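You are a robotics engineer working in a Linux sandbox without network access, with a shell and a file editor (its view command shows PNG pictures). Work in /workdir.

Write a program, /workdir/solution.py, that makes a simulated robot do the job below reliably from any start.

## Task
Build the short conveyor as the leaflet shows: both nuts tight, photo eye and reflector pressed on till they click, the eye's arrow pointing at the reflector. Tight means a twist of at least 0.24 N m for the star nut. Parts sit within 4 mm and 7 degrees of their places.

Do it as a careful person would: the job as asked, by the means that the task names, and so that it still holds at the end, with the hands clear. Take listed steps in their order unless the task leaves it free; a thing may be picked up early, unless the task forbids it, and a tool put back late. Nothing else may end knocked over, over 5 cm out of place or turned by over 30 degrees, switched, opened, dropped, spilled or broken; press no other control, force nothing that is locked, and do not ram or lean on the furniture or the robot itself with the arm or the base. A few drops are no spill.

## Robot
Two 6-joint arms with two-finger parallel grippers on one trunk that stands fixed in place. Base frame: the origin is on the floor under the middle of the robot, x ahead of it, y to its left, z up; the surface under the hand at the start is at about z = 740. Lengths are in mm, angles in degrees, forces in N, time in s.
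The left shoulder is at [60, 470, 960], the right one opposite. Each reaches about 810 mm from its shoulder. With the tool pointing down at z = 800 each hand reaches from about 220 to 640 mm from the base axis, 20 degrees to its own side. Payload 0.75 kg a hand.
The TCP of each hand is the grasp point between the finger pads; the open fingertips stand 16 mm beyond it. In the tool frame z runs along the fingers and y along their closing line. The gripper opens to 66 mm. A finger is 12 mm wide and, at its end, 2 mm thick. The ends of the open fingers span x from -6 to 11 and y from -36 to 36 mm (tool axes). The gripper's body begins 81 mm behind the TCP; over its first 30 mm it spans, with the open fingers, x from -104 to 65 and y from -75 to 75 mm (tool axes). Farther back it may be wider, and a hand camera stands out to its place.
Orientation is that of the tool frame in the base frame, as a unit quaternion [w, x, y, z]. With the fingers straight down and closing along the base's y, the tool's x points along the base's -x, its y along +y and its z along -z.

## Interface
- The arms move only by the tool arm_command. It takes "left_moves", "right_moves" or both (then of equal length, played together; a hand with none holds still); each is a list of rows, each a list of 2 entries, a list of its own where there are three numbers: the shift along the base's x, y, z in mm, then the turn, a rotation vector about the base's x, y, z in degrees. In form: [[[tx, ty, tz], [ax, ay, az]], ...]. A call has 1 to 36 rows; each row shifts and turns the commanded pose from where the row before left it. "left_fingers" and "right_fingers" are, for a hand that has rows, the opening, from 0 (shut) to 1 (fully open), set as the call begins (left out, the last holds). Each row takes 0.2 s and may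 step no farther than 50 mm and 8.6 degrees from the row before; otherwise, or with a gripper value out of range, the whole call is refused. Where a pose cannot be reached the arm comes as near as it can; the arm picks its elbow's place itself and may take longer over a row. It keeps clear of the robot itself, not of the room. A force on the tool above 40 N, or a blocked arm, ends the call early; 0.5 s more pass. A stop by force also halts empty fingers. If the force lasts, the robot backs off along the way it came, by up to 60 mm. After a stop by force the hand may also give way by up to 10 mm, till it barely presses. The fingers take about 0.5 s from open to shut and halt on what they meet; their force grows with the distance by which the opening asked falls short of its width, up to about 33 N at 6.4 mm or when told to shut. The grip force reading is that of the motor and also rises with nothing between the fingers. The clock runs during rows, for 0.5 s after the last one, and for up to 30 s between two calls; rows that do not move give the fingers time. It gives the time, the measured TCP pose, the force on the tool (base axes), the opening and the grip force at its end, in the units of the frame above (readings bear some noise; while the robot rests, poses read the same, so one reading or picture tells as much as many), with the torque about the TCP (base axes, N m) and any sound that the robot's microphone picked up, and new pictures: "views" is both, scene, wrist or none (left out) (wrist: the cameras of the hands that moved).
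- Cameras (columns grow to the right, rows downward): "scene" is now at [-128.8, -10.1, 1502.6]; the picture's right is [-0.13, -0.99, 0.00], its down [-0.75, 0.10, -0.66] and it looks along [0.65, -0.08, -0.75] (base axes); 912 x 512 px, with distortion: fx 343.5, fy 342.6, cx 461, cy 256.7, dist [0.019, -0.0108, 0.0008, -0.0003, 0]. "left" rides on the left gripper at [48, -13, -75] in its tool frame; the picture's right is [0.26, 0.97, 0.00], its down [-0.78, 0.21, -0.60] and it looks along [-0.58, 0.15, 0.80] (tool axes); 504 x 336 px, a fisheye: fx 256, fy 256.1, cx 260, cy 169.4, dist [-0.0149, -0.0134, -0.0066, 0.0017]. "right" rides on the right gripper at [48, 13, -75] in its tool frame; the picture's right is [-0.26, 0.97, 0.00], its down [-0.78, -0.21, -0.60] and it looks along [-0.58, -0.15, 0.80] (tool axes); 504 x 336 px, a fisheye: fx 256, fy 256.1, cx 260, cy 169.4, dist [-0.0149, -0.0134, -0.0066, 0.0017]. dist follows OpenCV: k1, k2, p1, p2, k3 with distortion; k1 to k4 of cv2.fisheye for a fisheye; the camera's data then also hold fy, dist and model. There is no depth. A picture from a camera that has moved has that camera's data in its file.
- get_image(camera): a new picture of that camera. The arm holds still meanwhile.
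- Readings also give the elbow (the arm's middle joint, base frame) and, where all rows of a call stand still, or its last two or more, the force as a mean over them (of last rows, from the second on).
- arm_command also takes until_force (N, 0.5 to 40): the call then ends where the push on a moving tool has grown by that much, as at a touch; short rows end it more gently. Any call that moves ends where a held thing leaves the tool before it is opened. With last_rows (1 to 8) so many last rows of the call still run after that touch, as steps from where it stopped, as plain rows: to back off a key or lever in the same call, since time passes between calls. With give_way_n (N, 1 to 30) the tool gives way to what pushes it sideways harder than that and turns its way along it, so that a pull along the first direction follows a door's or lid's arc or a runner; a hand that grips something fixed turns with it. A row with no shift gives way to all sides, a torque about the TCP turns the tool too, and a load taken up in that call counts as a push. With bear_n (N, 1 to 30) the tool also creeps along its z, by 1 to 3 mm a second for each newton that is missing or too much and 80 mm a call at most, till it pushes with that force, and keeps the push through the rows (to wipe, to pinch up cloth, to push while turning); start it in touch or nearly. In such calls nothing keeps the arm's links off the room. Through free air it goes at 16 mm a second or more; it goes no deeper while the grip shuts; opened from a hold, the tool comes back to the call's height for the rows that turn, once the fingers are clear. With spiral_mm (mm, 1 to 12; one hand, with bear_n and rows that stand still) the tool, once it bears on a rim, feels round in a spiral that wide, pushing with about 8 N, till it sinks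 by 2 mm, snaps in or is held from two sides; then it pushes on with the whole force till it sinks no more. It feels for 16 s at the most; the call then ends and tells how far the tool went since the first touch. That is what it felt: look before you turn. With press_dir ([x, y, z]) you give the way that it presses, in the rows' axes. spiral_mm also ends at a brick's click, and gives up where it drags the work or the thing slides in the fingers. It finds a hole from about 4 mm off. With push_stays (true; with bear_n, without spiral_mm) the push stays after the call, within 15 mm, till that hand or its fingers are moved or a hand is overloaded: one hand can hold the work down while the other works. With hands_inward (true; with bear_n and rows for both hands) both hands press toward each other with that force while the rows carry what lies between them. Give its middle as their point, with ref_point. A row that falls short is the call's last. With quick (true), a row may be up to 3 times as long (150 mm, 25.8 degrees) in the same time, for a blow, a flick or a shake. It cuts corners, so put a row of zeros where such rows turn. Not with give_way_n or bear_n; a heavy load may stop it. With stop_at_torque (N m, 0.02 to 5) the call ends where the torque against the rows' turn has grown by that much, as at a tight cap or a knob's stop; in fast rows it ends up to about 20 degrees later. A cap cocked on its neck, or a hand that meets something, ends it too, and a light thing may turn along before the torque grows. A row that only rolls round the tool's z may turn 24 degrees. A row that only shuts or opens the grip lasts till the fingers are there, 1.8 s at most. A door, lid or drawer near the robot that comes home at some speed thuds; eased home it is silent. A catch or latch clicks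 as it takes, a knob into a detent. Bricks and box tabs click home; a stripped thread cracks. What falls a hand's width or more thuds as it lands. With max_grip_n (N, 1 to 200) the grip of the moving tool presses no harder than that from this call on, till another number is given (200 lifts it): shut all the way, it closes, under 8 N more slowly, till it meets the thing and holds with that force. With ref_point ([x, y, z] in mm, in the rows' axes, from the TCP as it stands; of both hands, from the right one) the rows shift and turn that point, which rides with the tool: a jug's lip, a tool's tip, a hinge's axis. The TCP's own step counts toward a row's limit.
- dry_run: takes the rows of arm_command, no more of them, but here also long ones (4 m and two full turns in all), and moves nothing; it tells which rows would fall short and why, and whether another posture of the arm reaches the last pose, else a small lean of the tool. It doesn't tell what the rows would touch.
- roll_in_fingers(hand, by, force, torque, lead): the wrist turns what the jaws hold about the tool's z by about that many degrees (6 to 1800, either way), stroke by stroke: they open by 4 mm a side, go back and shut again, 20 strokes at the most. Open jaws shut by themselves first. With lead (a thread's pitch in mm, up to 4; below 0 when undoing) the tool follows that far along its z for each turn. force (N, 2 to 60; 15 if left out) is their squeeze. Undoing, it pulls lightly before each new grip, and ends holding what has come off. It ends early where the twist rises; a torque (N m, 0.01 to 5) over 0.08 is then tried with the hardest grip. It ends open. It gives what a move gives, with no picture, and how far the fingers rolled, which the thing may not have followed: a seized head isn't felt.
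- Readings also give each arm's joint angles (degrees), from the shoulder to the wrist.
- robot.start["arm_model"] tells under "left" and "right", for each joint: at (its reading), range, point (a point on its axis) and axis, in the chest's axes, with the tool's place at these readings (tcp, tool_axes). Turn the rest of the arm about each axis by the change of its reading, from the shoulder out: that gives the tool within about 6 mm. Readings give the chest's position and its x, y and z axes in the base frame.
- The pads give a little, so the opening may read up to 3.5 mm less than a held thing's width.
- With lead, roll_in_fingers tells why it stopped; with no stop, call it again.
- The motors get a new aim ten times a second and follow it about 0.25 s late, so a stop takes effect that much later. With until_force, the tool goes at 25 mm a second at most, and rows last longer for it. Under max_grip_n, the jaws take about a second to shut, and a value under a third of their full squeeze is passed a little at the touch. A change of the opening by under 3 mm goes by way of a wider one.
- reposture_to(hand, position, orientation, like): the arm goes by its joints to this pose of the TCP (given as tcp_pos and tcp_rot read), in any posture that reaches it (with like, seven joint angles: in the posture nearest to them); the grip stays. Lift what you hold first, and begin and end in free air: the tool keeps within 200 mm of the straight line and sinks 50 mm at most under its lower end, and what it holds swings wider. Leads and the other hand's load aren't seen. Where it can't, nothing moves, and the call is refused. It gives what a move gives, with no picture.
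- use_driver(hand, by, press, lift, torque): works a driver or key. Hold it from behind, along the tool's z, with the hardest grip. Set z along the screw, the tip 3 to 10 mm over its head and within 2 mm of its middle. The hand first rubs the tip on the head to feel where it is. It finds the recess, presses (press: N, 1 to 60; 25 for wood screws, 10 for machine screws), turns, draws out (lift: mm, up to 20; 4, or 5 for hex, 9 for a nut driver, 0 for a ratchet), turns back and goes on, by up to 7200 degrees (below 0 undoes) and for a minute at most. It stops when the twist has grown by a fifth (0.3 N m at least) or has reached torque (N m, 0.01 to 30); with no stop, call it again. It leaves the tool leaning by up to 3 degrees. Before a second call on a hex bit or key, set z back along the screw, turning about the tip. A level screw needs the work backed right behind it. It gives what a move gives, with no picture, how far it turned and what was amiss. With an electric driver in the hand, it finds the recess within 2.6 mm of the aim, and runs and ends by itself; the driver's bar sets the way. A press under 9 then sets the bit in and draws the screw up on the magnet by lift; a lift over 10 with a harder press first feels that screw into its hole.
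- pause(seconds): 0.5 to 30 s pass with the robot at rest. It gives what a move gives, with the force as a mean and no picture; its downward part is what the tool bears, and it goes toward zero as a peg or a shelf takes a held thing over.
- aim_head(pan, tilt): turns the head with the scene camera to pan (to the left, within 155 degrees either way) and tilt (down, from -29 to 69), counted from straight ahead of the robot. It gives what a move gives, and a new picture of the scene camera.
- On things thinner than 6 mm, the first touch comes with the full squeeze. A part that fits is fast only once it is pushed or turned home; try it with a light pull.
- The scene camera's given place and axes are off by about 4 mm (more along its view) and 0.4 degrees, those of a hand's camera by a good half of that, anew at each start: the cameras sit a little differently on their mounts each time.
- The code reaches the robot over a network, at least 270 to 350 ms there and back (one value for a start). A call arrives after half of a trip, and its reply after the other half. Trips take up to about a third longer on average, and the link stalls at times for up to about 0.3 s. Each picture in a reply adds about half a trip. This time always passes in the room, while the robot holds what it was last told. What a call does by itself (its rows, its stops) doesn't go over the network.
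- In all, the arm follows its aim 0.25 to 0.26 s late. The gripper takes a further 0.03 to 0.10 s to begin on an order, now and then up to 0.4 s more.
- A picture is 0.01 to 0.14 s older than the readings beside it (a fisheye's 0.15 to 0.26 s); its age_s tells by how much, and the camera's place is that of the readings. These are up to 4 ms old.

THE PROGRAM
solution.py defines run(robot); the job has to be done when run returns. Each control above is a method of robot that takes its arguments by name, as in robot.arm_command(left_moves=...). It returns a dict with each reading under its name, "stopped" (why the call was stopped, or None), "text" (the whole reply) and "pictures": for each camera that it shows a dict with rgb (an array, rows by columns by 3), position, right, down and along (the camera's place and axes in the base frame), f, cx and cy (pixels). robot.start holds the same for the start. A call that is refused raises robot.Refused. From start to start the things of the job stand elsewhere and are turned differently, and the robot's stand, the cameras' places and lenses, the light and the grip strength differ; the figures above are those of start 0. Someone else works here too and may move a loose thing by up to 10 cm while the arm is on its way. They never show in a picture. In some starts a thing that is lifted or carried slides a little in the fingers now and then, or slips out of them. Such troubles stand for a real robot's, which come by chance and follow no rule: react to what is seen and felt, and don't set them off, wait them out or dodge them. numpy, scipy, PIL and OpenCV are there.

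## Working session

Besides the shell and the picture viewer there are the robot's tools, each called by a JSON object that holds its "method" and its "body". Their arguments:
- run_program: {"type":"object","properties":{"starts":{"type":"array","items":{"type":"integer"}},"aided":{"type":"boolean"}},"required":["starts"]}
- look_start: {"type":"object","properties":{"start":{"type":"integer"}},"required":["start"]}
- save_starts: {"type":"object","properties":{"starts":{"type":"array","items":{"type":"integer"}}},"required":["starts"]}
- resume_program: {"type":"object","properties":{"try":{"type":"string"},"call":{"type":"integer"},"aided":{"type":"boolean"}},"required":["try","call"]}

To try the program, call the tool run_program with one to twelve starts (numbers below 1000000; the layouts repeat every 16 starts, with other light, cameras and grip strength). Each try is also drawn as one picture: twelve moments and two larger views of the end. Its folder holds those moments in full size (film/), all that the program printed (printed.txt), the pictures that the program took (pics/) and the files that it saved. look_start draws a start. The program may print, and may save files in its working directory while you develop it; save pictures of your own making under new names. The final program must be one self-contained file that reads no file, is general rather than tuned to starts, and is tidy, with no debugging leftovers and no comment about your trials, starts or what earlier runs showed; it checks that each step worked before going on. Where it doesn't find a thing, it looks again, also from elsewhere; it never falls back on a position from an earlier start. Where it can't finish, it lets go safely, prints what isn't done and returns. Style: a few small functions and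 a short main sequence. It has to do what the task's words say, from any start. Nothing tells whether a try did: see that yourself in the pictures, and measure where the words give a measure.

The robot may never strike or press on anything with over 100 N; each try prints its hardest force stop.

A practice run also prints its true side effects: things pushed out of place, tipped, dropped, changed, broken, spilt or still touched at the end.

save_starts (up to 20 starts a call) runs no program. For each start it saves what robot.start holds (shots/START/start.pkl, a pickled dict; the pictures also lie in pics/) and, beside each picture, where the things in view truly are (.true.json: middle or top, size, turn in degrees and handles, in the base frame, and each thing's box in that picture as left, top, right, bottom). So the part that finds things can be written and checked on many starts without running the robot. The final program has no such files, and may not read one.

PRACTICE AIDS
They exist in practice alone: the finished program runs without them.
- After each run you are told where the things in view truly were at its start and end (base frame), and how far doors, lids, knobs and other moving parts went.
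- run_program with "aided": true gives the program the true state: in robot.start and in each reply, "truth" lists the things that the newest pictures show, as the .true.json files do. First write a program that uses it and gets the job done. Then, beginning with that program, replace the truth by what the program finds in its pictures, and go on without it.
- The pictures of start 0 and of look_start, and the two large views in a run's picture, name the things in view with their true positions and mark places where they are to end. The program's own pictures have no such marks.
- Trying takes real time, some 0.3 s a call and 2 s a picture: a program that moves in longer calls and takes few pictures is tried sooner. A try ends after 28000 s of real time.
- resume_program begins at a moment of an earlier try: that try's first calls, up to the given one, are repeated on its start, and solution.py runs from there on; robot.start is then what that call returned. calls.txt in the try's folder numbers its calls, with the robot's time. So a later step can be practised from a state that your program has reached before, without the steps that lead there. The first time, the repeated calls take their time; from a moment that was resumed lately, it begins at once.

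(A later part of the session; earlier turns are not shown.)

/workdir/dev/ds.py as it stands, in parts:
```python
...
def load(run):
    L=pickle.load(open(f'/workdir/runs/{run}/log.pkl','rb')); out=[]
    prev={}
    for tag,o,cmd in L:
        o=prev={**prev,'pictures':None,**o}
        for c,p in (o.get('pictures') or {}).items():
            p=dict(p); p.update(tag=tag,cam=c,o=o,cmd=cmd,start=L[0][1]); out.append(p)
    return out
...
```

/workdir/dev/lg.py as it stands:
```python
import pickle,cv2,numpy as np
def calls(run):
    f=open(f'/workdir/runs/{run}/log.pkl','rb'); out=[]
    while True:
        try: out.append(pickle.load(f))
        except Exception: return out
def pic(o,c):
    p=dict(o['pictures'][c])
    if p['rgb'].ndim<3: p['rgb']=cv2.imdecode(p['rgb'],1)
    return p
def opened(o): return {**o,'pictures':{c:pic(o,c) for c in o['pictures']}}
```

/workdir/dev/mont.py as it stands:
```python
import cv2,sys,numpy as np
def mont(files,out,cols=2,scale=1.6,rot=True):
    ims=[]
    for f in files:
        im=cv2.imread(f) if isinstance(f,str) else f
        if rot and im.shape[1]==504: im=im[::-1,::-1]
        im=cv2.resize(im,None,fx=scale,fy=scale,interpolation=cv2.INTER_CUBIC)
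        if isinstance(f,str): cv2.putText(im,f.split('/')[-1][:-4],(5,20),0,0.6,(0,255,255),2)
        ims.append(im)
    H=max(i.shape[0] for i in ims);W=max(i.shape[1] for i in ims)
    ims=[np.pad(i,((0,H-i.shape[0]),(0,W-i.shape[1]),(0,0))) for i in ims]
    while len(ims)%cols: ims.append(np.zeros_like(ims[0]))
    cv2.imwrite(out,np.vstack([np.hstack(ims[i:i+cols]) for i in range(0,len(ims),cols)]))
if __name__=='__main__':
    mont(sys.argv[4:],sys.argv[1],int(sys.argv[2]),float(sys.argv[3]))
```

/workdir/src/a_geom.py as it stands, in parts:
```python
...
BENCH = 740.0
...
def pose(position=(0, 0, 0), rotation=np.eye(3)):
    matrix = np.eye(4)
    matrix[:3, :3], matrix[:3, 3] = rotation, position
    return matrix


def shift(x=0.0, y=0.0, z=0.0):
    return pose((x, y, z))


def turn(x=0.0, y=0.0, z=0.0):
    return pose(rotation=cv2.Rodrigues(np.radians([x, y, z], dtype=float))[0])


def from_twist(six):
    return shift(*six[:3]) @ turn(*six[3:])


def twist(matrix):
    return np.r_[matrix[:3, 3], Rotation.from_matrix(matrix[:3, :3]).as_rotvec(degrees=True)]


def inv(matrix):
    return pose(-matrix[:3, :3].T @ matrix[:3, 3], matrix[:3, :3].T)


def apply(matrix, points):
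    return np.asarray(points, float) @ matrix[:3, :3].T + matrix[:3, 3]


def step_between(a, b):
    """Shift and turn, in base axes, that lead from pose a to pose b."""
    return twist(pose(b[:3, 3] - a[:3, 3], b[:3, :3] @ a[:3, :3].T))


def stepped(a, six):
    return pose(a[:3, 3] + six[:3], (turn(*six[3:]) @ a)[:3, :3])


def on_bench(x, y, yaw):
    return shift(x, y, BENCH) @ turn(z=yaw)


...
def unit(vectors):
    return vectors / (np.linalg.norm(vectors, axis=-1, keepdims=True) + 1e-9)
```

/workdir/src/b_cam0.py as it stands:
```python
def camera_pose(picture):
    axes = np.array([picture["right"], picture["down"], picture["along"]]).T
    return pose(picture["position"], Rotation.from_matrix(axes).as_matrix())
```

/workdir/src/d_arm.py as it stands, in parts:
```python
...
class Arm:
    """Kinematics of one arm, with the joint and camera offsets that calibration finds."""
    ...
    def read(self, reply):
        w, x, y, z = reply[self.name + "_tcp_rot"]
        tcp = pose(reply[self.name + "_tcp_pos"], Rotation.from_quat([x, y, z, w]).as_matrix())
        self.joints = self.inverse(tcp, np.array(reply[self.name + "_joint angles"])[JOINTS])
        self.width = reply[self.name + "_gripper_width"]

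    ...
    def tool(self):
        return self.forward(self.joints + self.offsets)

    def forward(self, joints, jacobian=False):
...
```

View /tmp/a.png

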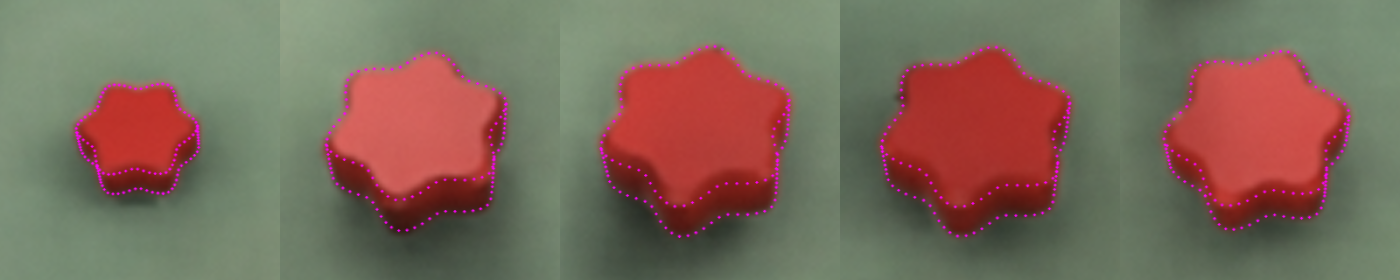

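```bash
cd /workdir; cat > src/b_shapes.py <<'E'
# ---------------------------------------------------------------- shapes

def box(x0, x1, y0, y1, z0, z1):
    return np.array(list(itertools.product((x0, x1), (y0, y1), (z0, z1))), float)


def post(x, y, radius, z0, z1, sides=12):
    angles = np.arange(sides) * 2 * np.pi / sides
    return np.array([(x + radius * np.cos(a), y + radius * np.sin(a), z) for z in (z0, z1) for a in angles])


def drum(radius, half_length, sides=24):
    return post(0, 0, radius, -half_length, half_length, sides)[:, [0, 2, 1]]


class Shape:
    """A union of convex solids, with points spread along its edges.

    Edges whose faces meet at a cosine over `crease` count only where they form the outline.
    """

    def __init__(self, solids, step=2.0, crease=0.8, lowest=-1e9):
        self.solids, self.planes, rows = solids, [], []
        for corners in solids:
            hull = ConvexHull(corners)
            self.planes.append(np.unique(hull.equations.round(5), axis=0))
            for face, neighbours in enumerate(hull.neighbors):
                for k, other in enumerate(neighbours):
                    a, b = corners[np.delete(hull.simplices[face], k)]
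                    normals = hull.equations[[face, other], :3]
                    if face < other and normals[0] @ normals[1] < 0.9999:
                        count = max(1, round(np.linalg.norm(b - a) / step))
                        rows += [(a + (b - a) * (n + 0.5) / count, unit(b - a), *normals) for n in range(count)]
        points, along, first, second = np.array(rows).transpose(1, 0, 2)
        out, one, two = (self.distance(points + 0.2 * (a * first + b * second)) < 0
                         for a, b in ((1, 1), (1, -1), (-1, 1)))
        keep = (out == (one ^ two)) & ~(out & one & two) & (points[:, 2] > lowest)
        self.points, self.along, self.first, self.second = points[keep], along[keep], first[keep], second[keep]
        self.sharp = (self.first * self.second).sum(1) < crease
        self.corners = np.vstack(solids)
        self.radius = np.linalg.norm(self.corners, axis=1).max()

    def distance(self, points):
        return np.min([(points @ planes[:, :3].T + planes[:, 3]).max(1) for planes in self.planes], axis=0)

    def hides(self, eye, points, margin=-0.05):
        length = np.linalg.norm(points - eye, axis=1)
        rays, hidden = (points - eye) / length[:, None], np.zeros(len(points), bool)
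        for planes in self.planes:
            slope = rays @ planes[:, :3].T + 1e-12
            reach = (margin - planes[:, :3] @ eye - planes[:, 3]) / slope
            enter, leave = np.where(slope < 0, reach, 0).max(1), np.where(slope > 0, reach, 1e9).min(1)
            hidden |= (enter < leave) & (enter < length - 0.6)
        return hidden


SLOTS, STOP_SLOT, RAIL, POST = (-114, -38, 38, 114), 156.2, 82, (114, 108)
BLUE_BAR = box(-174.3, -148.4, -72, 72, 29, 57)


def frame_solids():
    """The frame's x runs from the blue end to the pick end; its z counts from the bench."""
    side, x = [box(-175, 175, 86.6, 92, 0, 50)], -175
    for middle, half, floor in [(slot, 5.7, 34) for slot in SLOTS] + [(STOP_SLOT, 4.9, 24)]:
        side += [box(x, middle - half, 72, 92, 0, 50), box(middle - half, middle + half, 72, 92, 0, floor)]
        x = middle + half
    side += [box(x, 175, 72, 92, 0, 50), box(105, 123, 100, 116, 29, 66), box(108.5, 119.5, 105.4, 110.6, 66, 76),
             post(0, RAIL, 3.8, 50, 84, 8), post(-76, RAIL, 3, 50, 60, 8), post(76, RAIL, 3, 50, 60, 8)]
    across = [BLUE_BAR, box(120, 160, -72, 72, 2, 11), box(-169, -132, -72, 72, 2, 12)]
    return side + [solid * (1, -1, 1) for solid in side] + across


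def nut_solids():
    outline = [(sx * x, sy * y) for x, y in ((0.9, 17), (3.3, 15.4), (6.6, 11.4)) for sx in (1, -1) for sy in (1, -1)]
    lobes = np.array([(x, y, z) for x, y in outline for z in (9.4, 19.6)])
    return [apply(turn(z=angle), lobes) for angle in (0, 60, 120)]


def hand_solids(opening):
    """Fingers and body in the tool frame."""
    finger = np.vstack([box(-6, 7, 0, 2, 16, 16), box(-20, 22, 4, 22, -32, -32), box(-27, 31, 6, 26, -52, -52),
                        box(-27, 28, 6, 27, -81, -81)]) + (0, opening / 2, 0)
    return [finger, finger * (1, -1, 1), box(-35, 35, -75, 75, -140, -81), box(-104, 65, -28, 28, -140, -81)]


FRAME = Shape(frame_solids(), step=4, lowest=3)


E
cat > src/c_view.py <<'E'
# ---------------------------------------------------------------- pictures

def camera_pose(picture):
    axes = np.array([picture["right"], picture["down"], picture["along"]]).T
    return pose(picture["position"], Rotation.from_matrix(axes).as_matrix())


def sample(image, uv, method=cv2.INTER_LINEAR):
    return cv2.remap(image, uv.astype(np.float32), None, method)


class View:
    """A picture, its camera's pose, and the shapes (with their poses) that may stand in its way."""

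    def __init__(self, picture, camera, blockers=()):
        self.picture, self.camera, self.blockers = picture, camera, list(blockers)
        self.rgb = picture["rgb"].astype(np.float32)

    def project(self, points):
        x, y, z = np.moveaxis(apply(inv(self.camera), points), -1, 0)
        k = self.picture["dist"]
        if self.picture["model"] == "fisheye":
            radius = np.hypot(x, y) + 1e-9
            angle = np.minimum(np.arctan2(radius, z), 1.4)
            scale = angle * np.polyval([k[3], k[2], k[1], k[0], 1], angle ** 2) / radius
            u, v = x * scale, y * scale
        else:
            x, y = x / np.maximum(z, 1), y / np.maximum(z, 1)
            r2 = np.minimum(x * x + y * y, 3)
            scale = np.polyval([k[4], k[1], k[0], 1], r2)
            u = x * scale + 2 * k[2] * x * y + k[3] * (r2 + 2 * x * x)
            v = y * scale + 2 * k[3] * x * y + k[2] * (r2 + 2 * y * y)
        return np.stack([self.picture["f"] * u + self.picture["cx"], self.picture["fy"] * v + self.picture["cy"]], -1)

    def shows(self, points):
        """Which of the points lie in the picture, with nothing known before them."""
        uv, (height, width) = self.project(points), self.rgb.shape[:2]
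        seen = ((uv > 3) & (uv < (width - 4, height - 4))).all(1)
        if self.picture["model"] == "fisheye":
            seen &= np.hypot(*(uv - (self.picture["cx"], self.picture["cy"])).T) < 250
        for shape, place in self.blockers:
            back = inv(place)
            seen[seen] = ~shape.hides(apply(back, self.camera[:3, 3]), apply(back, points[seen]), margin=1.0)
        return seen

    def edges(self, shape, place):
        """The shape's visible edge points, their pixels and the edges' normals there."""
        eye = apply(inv(place), self.camera[:3, 3])
        rays = eye - shape.points
        seen = shape.sharp | (((rays * shape.first).sum(1) > 0) ^ ((rays * shape.second).sum(1) > 0))
        seen[seen] = self.shows(apply(place, shape.points[seen]))
        seen[seen] = ~shape.hides(eye, shape.points[seen])
        points = shape.points[seen]
        uv = self.project(apply(place, points))
        along = unit(self.project(apply(place, points + 0.1 * shape.along[seen])) - uv)
        return points, uv, along[:, ::-1] * (-1, 1)

    def nearest_edges(self, uv, normals, reach):
        """Offsets along the normals to the likeliest edge within reach, and how clear that edge is."""
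        steps = np.arange(-reach - 0.5, reach + 0.6, 0.5)
        lines = uv[:, None] + steps[:, None] * normals[:, None]
        beside = (normals[:, ::-1] * (1, -1))[:, None]
        profile = sum(sample(self.rgb, lines + k * beside, cv2.INTER_CUBIC) for k in (-1, 0, 1)) / 3
        slope, steps = np.linalg.norm(profile[:, 2:] - profile[:, :-2], axis=2), steps[2:-2]
        before, at, after = slope[:, :-2], slope[:, 1:-1], slope[:, 2:]
        peaks = at * ((at >= before) & (at >= after) & (at > 4))
        best = np.arange(len(uv)), np.argmax(np.sqrt(peaks) * np.exp(-1.4 * (steps / reach) ** 2), axis=1)
        fine = 0.25 * (before - after)[best] / np.minimum((before - 2 * at + after)[best], -1e-6)
        return steps[best[1]] + fine.clip(-1, 1), np.minimum(peaks[best] / 30, 1)

    def fit(self, shape, place, spread, reaches=(6, 4, 3, 2, 2)):
        """Moves the shape onto the picture's edges; spread tells how far off the place may be, axis by axis.

        Gives the new place and the share of its edge points that were found.
        """
        prior, first = 10 / np.array(spread, float) ** 2, place
        for reach in reaches:
            points, uv, normals = self.edges(shape, place)
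            if len(points) < 12:
                return first, 0.0
            offsets, clear = self.nearest_edges(uv, normals, reach)
            slopes = np.array([((self.project(apply(stepped(place, 0.01 * axis), points)) - uv) * normals).sum(1)
                               for axis in np.eye(6)]).T / 0.01
            step, back = np.zeros(6), step_between(place, first)
            for scale in (reach, reach / 2, reach / 4, reach / 5):
                weighted = slopes.T * clear / (1 + ((offsets - slopes @ step) / scale) ** 2)
                step = np.linalg.solve(weighted @ slopes + np.diag(prior), weighted @ offsets + prior * back)
            place = stepped(place, step)
        return place, np.mean((np.abs(offsets - slopes @ step) < 0.7) & (clear > 0))

    def aligned(self, shape, place):
        """The place that suits the picture's edges best if the camera's axes are off by some degrees."""
        points, _, normals = self.edges(shape, place)
        smooth = cv2.GaussianBlur(self.rgb, (0, 0), 1.5)
        gradient = (cv2.Sobel(smooth, -1, 1, 0) + 1j * cv2.Sobel(smooth, -1, 0, 1)) / 8
        field = (gradient ** 2).sum(2) / ((np.abs(gradient) ** 2).sum(2) + 30)
        points, wanted = points[::2], (normals[::2] @ (1, -1j)) ** 2

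        def agreement(trial):
            u, v = self.project(apply(trial, points)).round().astype(int).T
            return (field[v.clip(0, field.shape[0] - 1), u.clip(0, field.shape[1] - 1)] * wanted).real.sum()

        swings = itertools.product(np.arange(-8, 8.1, 0.6), np.arange(-8, 8.1, 0.6), range(-4, 5, 2))
        return max((self.camera @ turn(*swing) @ inv(self.camera) @ place for swing in swings), key=agreement)


E
cat > dev/sol.py <<'E'
import glob,sys,os,time,json,pickle
sys.path.insert(0,'/workdir/dev')
for _f in sorted(glob.glob('/workdir/src/[a-z]_*.py')):
    exec(compile(open(_f).read(),_f,'exec'))
from lg import *
np.set_printoptions(precision=2, suppress=True, linewidth=170)
def overlay(v,items,s=2,rot=True):
    im=cv2.resize(v.picture['rgb'][:,:,::-1],None,fx=s,fy=s,interpolation=cv2.INTER_CUBIC)
    for it in items:
        for u in v.edges(it[0],it[1])[1]: cv2.circle(im,(int((u[0]+.5)*s*16-8),int((u[1]+.5)*s*16-8)),12,it[2] if len(it)>2 else (255,0,255),-1,cv2.LINE_AA,4)
    return np.ascontiguousarray(im[::-1,::-1]) if rot and v.picture['model']=='fisheye' else im
def sheet(ims,cols,out='/tmp/a.png',scale=1):
    H=max(i.shape[0] for i in ims);W=max(i.shape[1] for i in ims)
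    ims=[np.pad(i,((0,H-i.shape[0]),(0,W-i.shape[1]),(0,0))) for i in ims]
    while len(ims)%cols: ims.append(np.zeros_like(ims[0]))
    im=np.vstack([np.hstack(ims[i:i+cols]) for i in range(0,len(ims),cols)])
    cv2.imwrite(out,cv2.resize(im,None,fx=scale,fy=scale,interpolation=cv2.INTER_AREA))
E
rm src/b_cam0.py; cat > dev/t10.py <<'E'
from sol import *
res={}
for s in (0,1,2,3,4,5,6,7,8,9,13,14):
    L=calls(f'008_start{s}'); st=opened(L[0][4]); arms={n:Arm(n,st) for n in('left','right')}
    o=[c[4] for c in L if c[1]=='scene'][0]; t=[t for t in o['truth'] if 'frame' in t['name']][0]; F=on_bench(*t['centre'][:2],t['yaw'])
    obs=[]; sc=[]; t0=time.time()
    for n,tag,name,kw,o in L:
        if tag=='tour' and o['pictures']:
            a=arms[list(o['pictures'])[0]]; a.read(o); v=View(pic(o,a.name),a.tool@a.mount,[(Shape(hand_solids(a.width)[:2],step=20),a.tool)])
            M,q=v.fit(FRAME,v.aligned(FRAME,F),[30]*3+[10]*3,(8,6,4,3,2,2)); sc.append(q)
            obs.append((a,a.joints,inv(v.camera)@M))
    def resid(x,only=False):
        r=[]
        for a,q,M in obs:
            k=3+12*(a.name=='right')
            seen=a.forward(q+x[k:k+6])@a.mount@from_twist(x[k+6:k+12])@M
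            aim=shift(*(inv(M)@[0,0,200,1])[:2],40)
            r.append(step_between(on_bench(*x[:3])@aim,seen@aim))
        if only: return np.array(r)
        return np.r_[(np.array(r)/[.6,.6,.6,.15,.15,.15]).ravel(),x[3:]/([3]*6+[2,2,2,.3,.3,.3])[0:12].__mul__(2)]
    x=least_squares(resid,np.r_[t['centre'][:2],t['yaw'],np.zeros(24)],loss='soft_l1').x
    print(s,'score',np.round(sc,2),'rms',np.sqrt((resid(x,True)**2).mean(0)),'F-truth',x[:3]-[*t['centre'][:2],t['yaw']],round(time.time()-t0,1))
    print('    L',x[3:15],' R',x[15:])
E
cd dev; OMP_NUM_THREADS=1 python3 t10.py
```

```text
0 score [0.83 0.86 0.89 0.84 0.89 0.84 0.53 0.83 0.79 0.84] rms [0.27 0.23 1.18 0.08 0.96 0.13] F-truth [6.11 0.75 0.07] 22.5
    L [-1.28  0.03 -0.56  3.01 -0.1   1.61 -0.06 -0.85  1.27  0.31  0.03  0.01]  R [ 1.32  0.23 -0.84 -3.4  -1.14  0.5   0.92  0.09 -0.2   0.27 -0.12 -0.11]
1 score [0.84 0.86 0.86 0.77 0.81 0.84 0.85 0.66 0.81 0.86] rms [0.19 0.24 0.67 0.64 0.23 0.09] F-truth [ 4.09 -3.53 -0.8 ] 21.8
    L [-0.58  0.01 -0.41  2.27 -1.03  1.78  2.43 -0.43  0.88 -0.21 -0.15 -0.19]  R [ 0.56 -0.04 -0.07 -2.44 -0.79  0.97  1.61  3.38  2.76 -0.13  0.25  0.14]
2 score [0.84 0.85 0.88 0.79 0.86 0.85 0.86 0.85 0.84 0.81] rms [0.26 0.29 0.52 0.07 0.24 0.07] F-truth [-2.4   3.9   1.26] 23.3
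    L [-0.21  0.03 -0.14 -0.91  2.32 -1.92  2.85  0.11 -4.07  0.13 -0.12 -0.11]  R [-0.31 -0.15  0.18  2.16 -0.45 -2.9   1.35 -0.64  4.13 -0.25  0.16  0.05]
3 score [0.84 0.85 0.85 0.65 0.81 0.85 0.88 0.87 0.84 0.84] rms [0.31 0.13 1.11 0.09 0.95 0.08] F-truth [ 0.52 -8.39 -1.48] 22.2
    L [-0.26 -0.14 -0.1   3.02 -1.76  1.44 -0.6   3.35 -3.48  0.12 -0.01 -0.01]  R [-0.23 -0.08  0.33 -1.98  1.72 -0.88  1.75 -0.58 -2.44  0.    0.02 -0.02]
4 score [0.83 0.85 0.85 0.8  0.86 0.84 0.86 0.7  0.83 0.8 ] rms [0.21 0.26 0.55 0.29 0.21 0.09] F-truth [-0.06 -0.13  0.14] 22.5
    L [ 0.1  -0.45  0.59  0.1  -0.77 -3.23  1.22  1.88 -0.39  0.06  0.19  0.13]  R [ 1.1   0.54 -0.53 -2.86  0.03 -1.7   2.57  1.27  1.1  -0.25  0.25  0.09]
5 score [0.78 0.78 0.74 0.73 0.76 0.85 0.88 0.6  0.82 0.85] rms [0.28 0.4  0.35 0.07 0.09 0.04] F-truth [ 1.83 -5.65  0.01] 18.9
    L [-0.33  0.13 -0.33  1.95 -0.74  0.75  0.38  4.29  1.6   0.06 -0.1  -0.09]  R [-1.93 -0.57  0.09  3.73  1.86  0.42 -2.25 -0.31 -1.18  0.24 -0.1  -0.03]
6 score [0.86 0.88 0.86 0.84 0.84 0.84 0.83 0.8  0.83 0.79] rms [0.25 0.4  0.61 0.05 0.29 0.08] F-truth [-1.42  5.83 -0.01] 19.2
    L [ 0.89 -0.61  1.11 -3.24 -0.7   1.73 -2.03 -3.36  0.99 -0.47  0.24  0.18]  R [-0.02  0.23 -0.64  1.81  0.08  1.68  4.68  3.63  1.17 -0.11  0.08  0.03]
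7 score [0.75 0.78 0.81 0.72 0.76 0.85 0.85 0.83 0.82 0.81] rms [0.23 0.21 0.28 0.13 0.07 0.12] F-truth [ 0.88 -0.16 -0.22] 19.0
    L [-0.4  -0.69  0.59  1.49 -0.98 -0.47  0.95 -0.8  -0.32 -0.02  0.07  0.03]  R [-0.12  0.08 -0.43  0.15  0.33  1.48 -0.82 -0.18  0.55  0.06  0.06  0.08]
8 score [0.84 0.84 0.83 0.74 0.81 0.82 0.84 0.85 0.81 0.84] rms [0.22 0.23 0.36 0.08 0.29 0.06] F-truth [ 0.82  0.48 -0.42] 20.9
    L [ 1.11 -0.46  0.34 -2.48 -1.14 -0.75  1.42  1.21  1.65 -0.52 -0.07 -0.07]  R [-0.71  0.13 -0.3   1.67  0.85 -2.33 -0.92  0.5   1.24 -0.11  0.16  0.11]
9 score [0.86 0.84 0.6  0.77 0.83 0.82 0.81 0.82 0.78 0.77] rms [0.27 0.8  0.52 0.08 0.21 0.08] F-truth [ 2.74 -0.95  0.13] 16.5
    L [ 1.77  0.15 -0.37 -4.03 -1.36 -1.47 -1.25  0.1  -0.88 -0.24 -0.12 -0.04]  R [ 1.03 -0.27  0.06 -2.29 -1.23  0.28  0.97 -1.03  3.77  0.1   0.07  0.04]
13 score [0.84 0.81 0.84 0.84 0.75 0.76 0.85 0.82 0.77 0.83] rms [0.35 0.29 1.01 0.11 0.4  0.11] F-truth [ 3.88 -2.7  -0.32] 17.8
    L [ 1.28  0.02 -0.19 -2.42 -1.67  4.32 -1.89  0.85  0.63 -0.05 -0.03 -0.02]  R [-0.49  0.05 -0.05  0.45  0.12 -0.99  2.58 -0.21  1.46  0.14 -0.06 -0.1 ]
14 score [0.86 0.9  0.88 0.84 0.9  0.82 0.84 0.87 0.72 0.84] rms [0.26 0.13 0.29 0.18 0.4  0.06] F-truth [ 6.3  -7.46 -1.16] 15.5
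    L [ 0.   -0.19 -0.07  1.47 -3.23  0.91  0.66  1.07  3.47 -0.09 -0.17 -0.15]  R [-1.26 -0.36  0.46  1.28 -0.45 -0.22  0.33 -0.26  0.78  0.25  0.16  0.1 ]
```

```bash
cd /workdir/dev; cat > t11.py <<'E'
from sol import *
import ds
q=dict(x0=-5.,x1=6.,t=2.,y0=0.,xa=-17.,xb=19.,yi=3.6,yo=19.,xa2=-17.,xb2=19.,zt=16.)
def solids(q,w):
    f=np.array([(q['x0'],q['y0'],q['zt']),(q['x1'],q['y0'],q['zt']),(q['x0'],q['y0']+q['t'],q['zt']),(q['x1'],q['y0']+q['t'],q['zt']),(q['xa'],q['yi'],-25),(q['xb'],q['yi'],-25),(q['xa2'],q['yo'],-25),(q['xb2'],q['yo'],-25)])+(0,w/2,0)
    return f
E=[(0,1),(0,2),(1,3),(2,3),(0,4),(1,5),(2,6),(3,7)]
views=[];k=0
def nominal(n):
    g=-1 if n=='left' else 1
    R=Rotation.from_matrix(np.array([[-.2588*g,.9659,0],[-.7755,-.2078*g,-.5962],[-.5759,-.1543*g,.8028]]).T).as_matrix(); return pose((48,13*g,-75),R)
for s in (0,1):
    P=ds.load(f'006_start{s}')
    for n in('left','right'):
        for p in P:
            if p['tag']=='fing' and p['cam']==n and p['o'][n+'_gripper_width']>8: views.append((k,p,nominal(n),p['o'][n+'_gripper_width']))
        k+=1
for s in (2,3,4,5,6,7,8,9,13,14):
    st=opened(calls(f'008_start{s}')[0][4])
    for n in('left','right'):
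        a=Arm(n,st); views.append((k,st['pictures'][n],nominal(n),st[n+'_gripper_width'])); k+=1
        if s==2: print(twist(inv(nominal(n))@a.mount))
keys=['x0','x1','y0','xa','xb','yi','yo','xa2','xb2','zt']; x=np.r_[[q[c] for c in keys],np.zeros(6*k)]
def pts(x,w,sel):
    f=solids({**q,**dict(zip(keys,x))},w); out=[]
    for g in (1,-1):
        for a,b in E:
            n=12 if b>3 else (6 if (a,b) in((0,1),(2,3)) else 0)
            for t in (np.arange(n)+.5)/max(n,1): out.append(np.r_[(f[a]+(f[b]-f[a])*t)*(1,g,1),unit(f[b]-f[a])*(1,g,1)])
    return np.array(out)[sel]
for R in (12,10,8,6,4,3,3,2,2,2):
    data=[]
    for i,p,M,w in views:
        v=View(p,M@from_twist(x[len(keys)+6*i:][:6])); P=pts(x,w,slice(None)); uv=v.project(P[:,:3]); n=unit(v.project(P[:,:3]+.1*P[:,3:])-uv)[:,::-1]*(-1,1)
        f=solids({**q,**dict(zip(keys,x))},w); f2=np.vstack([f,f[4:]+(f[4:]-f[:4])*.3]); m=np.zeros((336*4,504*4),np.uint8)
        for g in (1,-1):
            dense=np.vstack([f2[a]+(f2[b]-f2[a])*np.linspace(0,1,12)[:,None] for a in range(12) for b in range(a)])*(1,g,1)
        sh=Shape([f2,f2*(1,-1,1)],step=50); eye=v.camera[:3,3]; side=unit(np.cross(P[:,:3]-eye,P[:,3:]))*.4
        far=lambda Q:eye+(Q-eye)*3
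        sil=sh.hides(eye,far(P[:,:3]+side))^sh.hides(eye,far(P[:,:3]-side))
        off,c=v.nearest_edges(uv[sil],n[sil],R); data.append((i,p,M,w,sil,uv[sil],n[sil],off,np.sqrt(c)))
    def part(x,d):
        i,p,M,w,sil,uv,n,off,c=d; v=View.__new__(View); v.picture=p; v.camera=M@from_twist(x[len(keys)+6*i:][:6])
        return ((v.project(pts(x,w,sil)[:,:3])-uv)*n).sum(1)-off
    H=np.diag(np.r_[np.ones(len(keys))*(100 if R>8 else .01),np.tile(1/np.array([2,2,2,.25,.25,.25])**2,k)]); b=-np.diag(H)*np.r_[np.zeros(len(keys)),x[len(keys):]]; rs=[]
    for d in data:
        ix=np.r_[np.arange(len(keys)),len(keys)+6*d[0]+np.arange(6)]; r=part(x,d); J=np.array([(part(x+.01*np.eye(len(x))[j],d)-r)/.01 for j in ix]).T
        W=d[-1]/(1+(r/(R/3))**2); H[np.ix_(ix,ix)]+=J.T*W@J; b[ix]-=J.T*W@r; rs.append(np.abs(r[d[-1]>0]))
    x+=np.linalg.solve(H,b); print(R,np.median(np.concatenate(rs)).round(2),dict(zip(keys,x.round(2).tolist()))) if R<3 else 0
print(x[len(keys):].reshape(-1,6).round(1)[:10])
ims=[]
for j in (1,3,22,23):
    i,p,M,w=views[j]; v=View(p,M@from_twist(x[len(keys)+6*i:][:6])); f=solids({**q,**dict(zip(keys,x))},w)
    ims.append(overlay(v,[(Shape([f,f*(1,-1,1)],step=1,crease=-2),np.eye(4)),(Shape(hand_solids(w)[:2],step=1,crease=-2),np.eye(4),(0,255,255))],1.5))
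sheet(ims,2)
E
OMP_NUM_THREADS=1 python3 t11.py
```

```text
[-0.12 -0.12  0.6   0.07 -0.    0.1 ]
[ 0.37  0.74 -0.2  -0.02  0.01 -0.24]
2 0.16 {'x0': -0.15, 'x1': 9.75, 'y0': -0.07, 'xa': -14.91, 'xb': 21.6, 'yi': 3.98, 'yo': 19.83, 'xa2': -17.0, 'xb2': 17.63, 'zt': 15.87}
2 0.16 {'x0': -0.14, 'x1': 9.75, 'y0': -0.07, 'xa': -14.91, 'xb': 21.63, 'yi': 3.98, 'yo': 19.82, 'xa2': -17.0, 'xb2': 17.63, 'zt': 15.86}
2 0.16 {'x0': -0.14, 'x1': 9.75, 'y0': -0.07, 'xa': -14.9, 'xb': 21.64, 'yi': 3.98, 'yo': 19.82, 'xa2': -17.0, 'xb2': 17.62, 'zt': 15.85}
[[ 0.1 -0.4  0.8  0.3  0.1  0.2]
 [ 0.3 -0.8 -2.8  0.  -0.1 -0.3]
 [ 1.6 -1.   1.1  0.1 -0.   0. ]
 [ 0.8  2.6  1.9  0.   0.   0.2]
 [ 3.2 -1.4 -4.2  0.1  0.1  0.1]
 [ 1.4  1.  -1.2 -0.1  0.1 -0.4]
 [-0.   0.9 -3.7 -0.   0.   0.1]
 [ 0.9 -0.7 -2.2  0.1  0.   0.1]
 [ 2.   1.2  0.1 -0.1  0.1  0.3]
 [ 0.8  0.5  2.8 -0.1  0.   0.2]]
```

View /tmp/a.png

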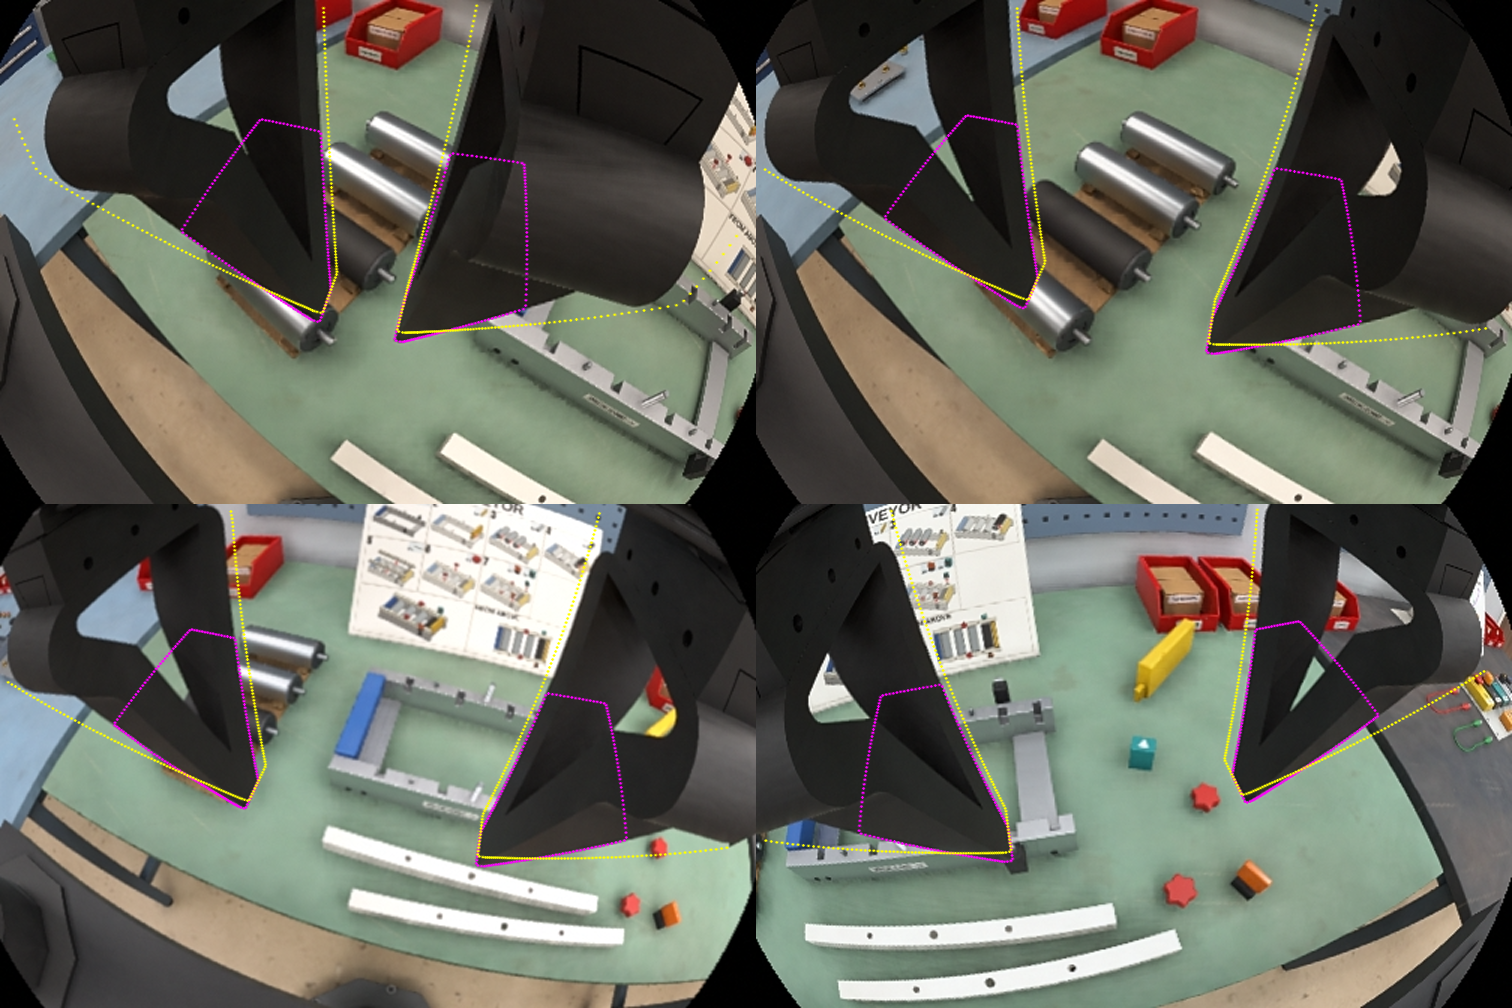

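```bash
cd /workdir/dev; cat > t12.py <<'E'
from sol import *
import collections
S=collections.defaultdict(list); G=[]
for s in (0,1,2,3,4,5,6,7,8,9,13,14):
    L=calls(f'008_start{s}'); o=[c[4] for c in L if c[1]=='scene'][0]; p=pic(o,'scene'); v=View(p,camera_pose(p))
    g=np.stack(np.meshgrid(np.arange(360,700,10.),np.arange(-560,560,10.),[BENCH]),-1)[:,:,0]
    bench=np.median(sample(v.rgb,v.project(g)).reshape(-1,3),0); G.append(bench)
    hsv=cv2.cvtColor(v.rgb/bench*np.float32([.42,.5,.41]),cv2.COLOR_RGB2HSV)
    S['bench']+=list(sample(hsv,v.project(g[-8:,:]),cv2.INTER_NEAREST).reshape(-1,3)[::5])
    for t in o['truth']:
        c=np.array(t['centre']); n=t['name']
        if n=='conveyor frame': c=apply(on_bench(*c[:2],t['yaw']),(-161,0,50))
        if n=='reflector': c=c+(0,0,8)
        if n=='roller cradle': c=c+(-30,0,0)
        u=v.project(c).round().astype(int); S[n]+=list(hsv[u[1]-1:u[1]+2,u[0]-1:u[0]+2].reshape(-1,3)) if 'roller' not in n else list(hsv[u[1]-5:u[1]+6,u[0]-10:u[0]+11].reshape(-1,3))
print(np.array(G).astype(int).tolist())
for n,a in S.items():
    a=np.array(a); a[:,0]=(a[:,0]+60)%360-60; print(n,*[np.percentile(a[:,k],[10,25,50,75,90]) for k in range(3)])
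E
python3 t12.py
```

```text
[[116, 126, 100], [115, 136, 117], [125, 136, 104], [115, 139, 127], [130, 158, 134], [111, 130, 105], [101, 119, 98], [122, 149, 138], [111, 128, 107], [109, 131, 111], [154, 178, 163], [116, 145, 135]]
bench [105.55 109.87 114.8  122.33 125.89] [0.17 0.18 0.19 0.2  0.2 ] [0.45 0.49 0.51 0.53 0.55]
conveyor frame [213.76 215.11 215.65 216.29 216.67] [0.6  0.61 0.62 0.63 0.63] [0.49 0.54 0.55 0.56 0.57]
plain roller [ 55.86 112.48 153.15 181.45 191.46] [0.04 0.05 0.06 0.09 0.14] [0.23 0.31 0.49 0.66 0.8 ]
brake roller [22.78 35.77 48.7  66.01 74.22] [0.03 0.04 0.06 0.07 0.09] [0.11 0.15 0.19 0.22 0.23]
end stop [46.09 46.44 46.88 47.36 47.92] [0.81 0.83 0.88 0.9  0.92] [0.46 0.49 0.59 0.69 0.8 ]
guide bar [45.67 54.28 61.3  72.26 77.79] [0.06 0.08 0.11 0.13 0.15] [0.33 0.47 0.71 0.82 0.84]
star nut [3.06 3.33 3.65 4.16 8.21] [0.67 0.72 0.75 0.76 0.77] [0.5  0.61 0.66 0.68 0.7 ]
photo eye [128.17 170.37 172.22 174.58 176.05] [0.36 0.45 0.52 0.56 0.68] [0.25 0.3  0.44 0.48 0.51]
reflector [22.5  23.07 23.75 24.76 28.19] [0.61 0.74 0.81 0.88 0.9 ] [0.48 0.53 0.6  0.72 0.78]
roller cradle [ 7.22 24.17 36.84 49.16 65.31] [0.04 0.05 0.07 0.08 0.09] [0.1  0.12 0.18 0.22 0.22]
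```

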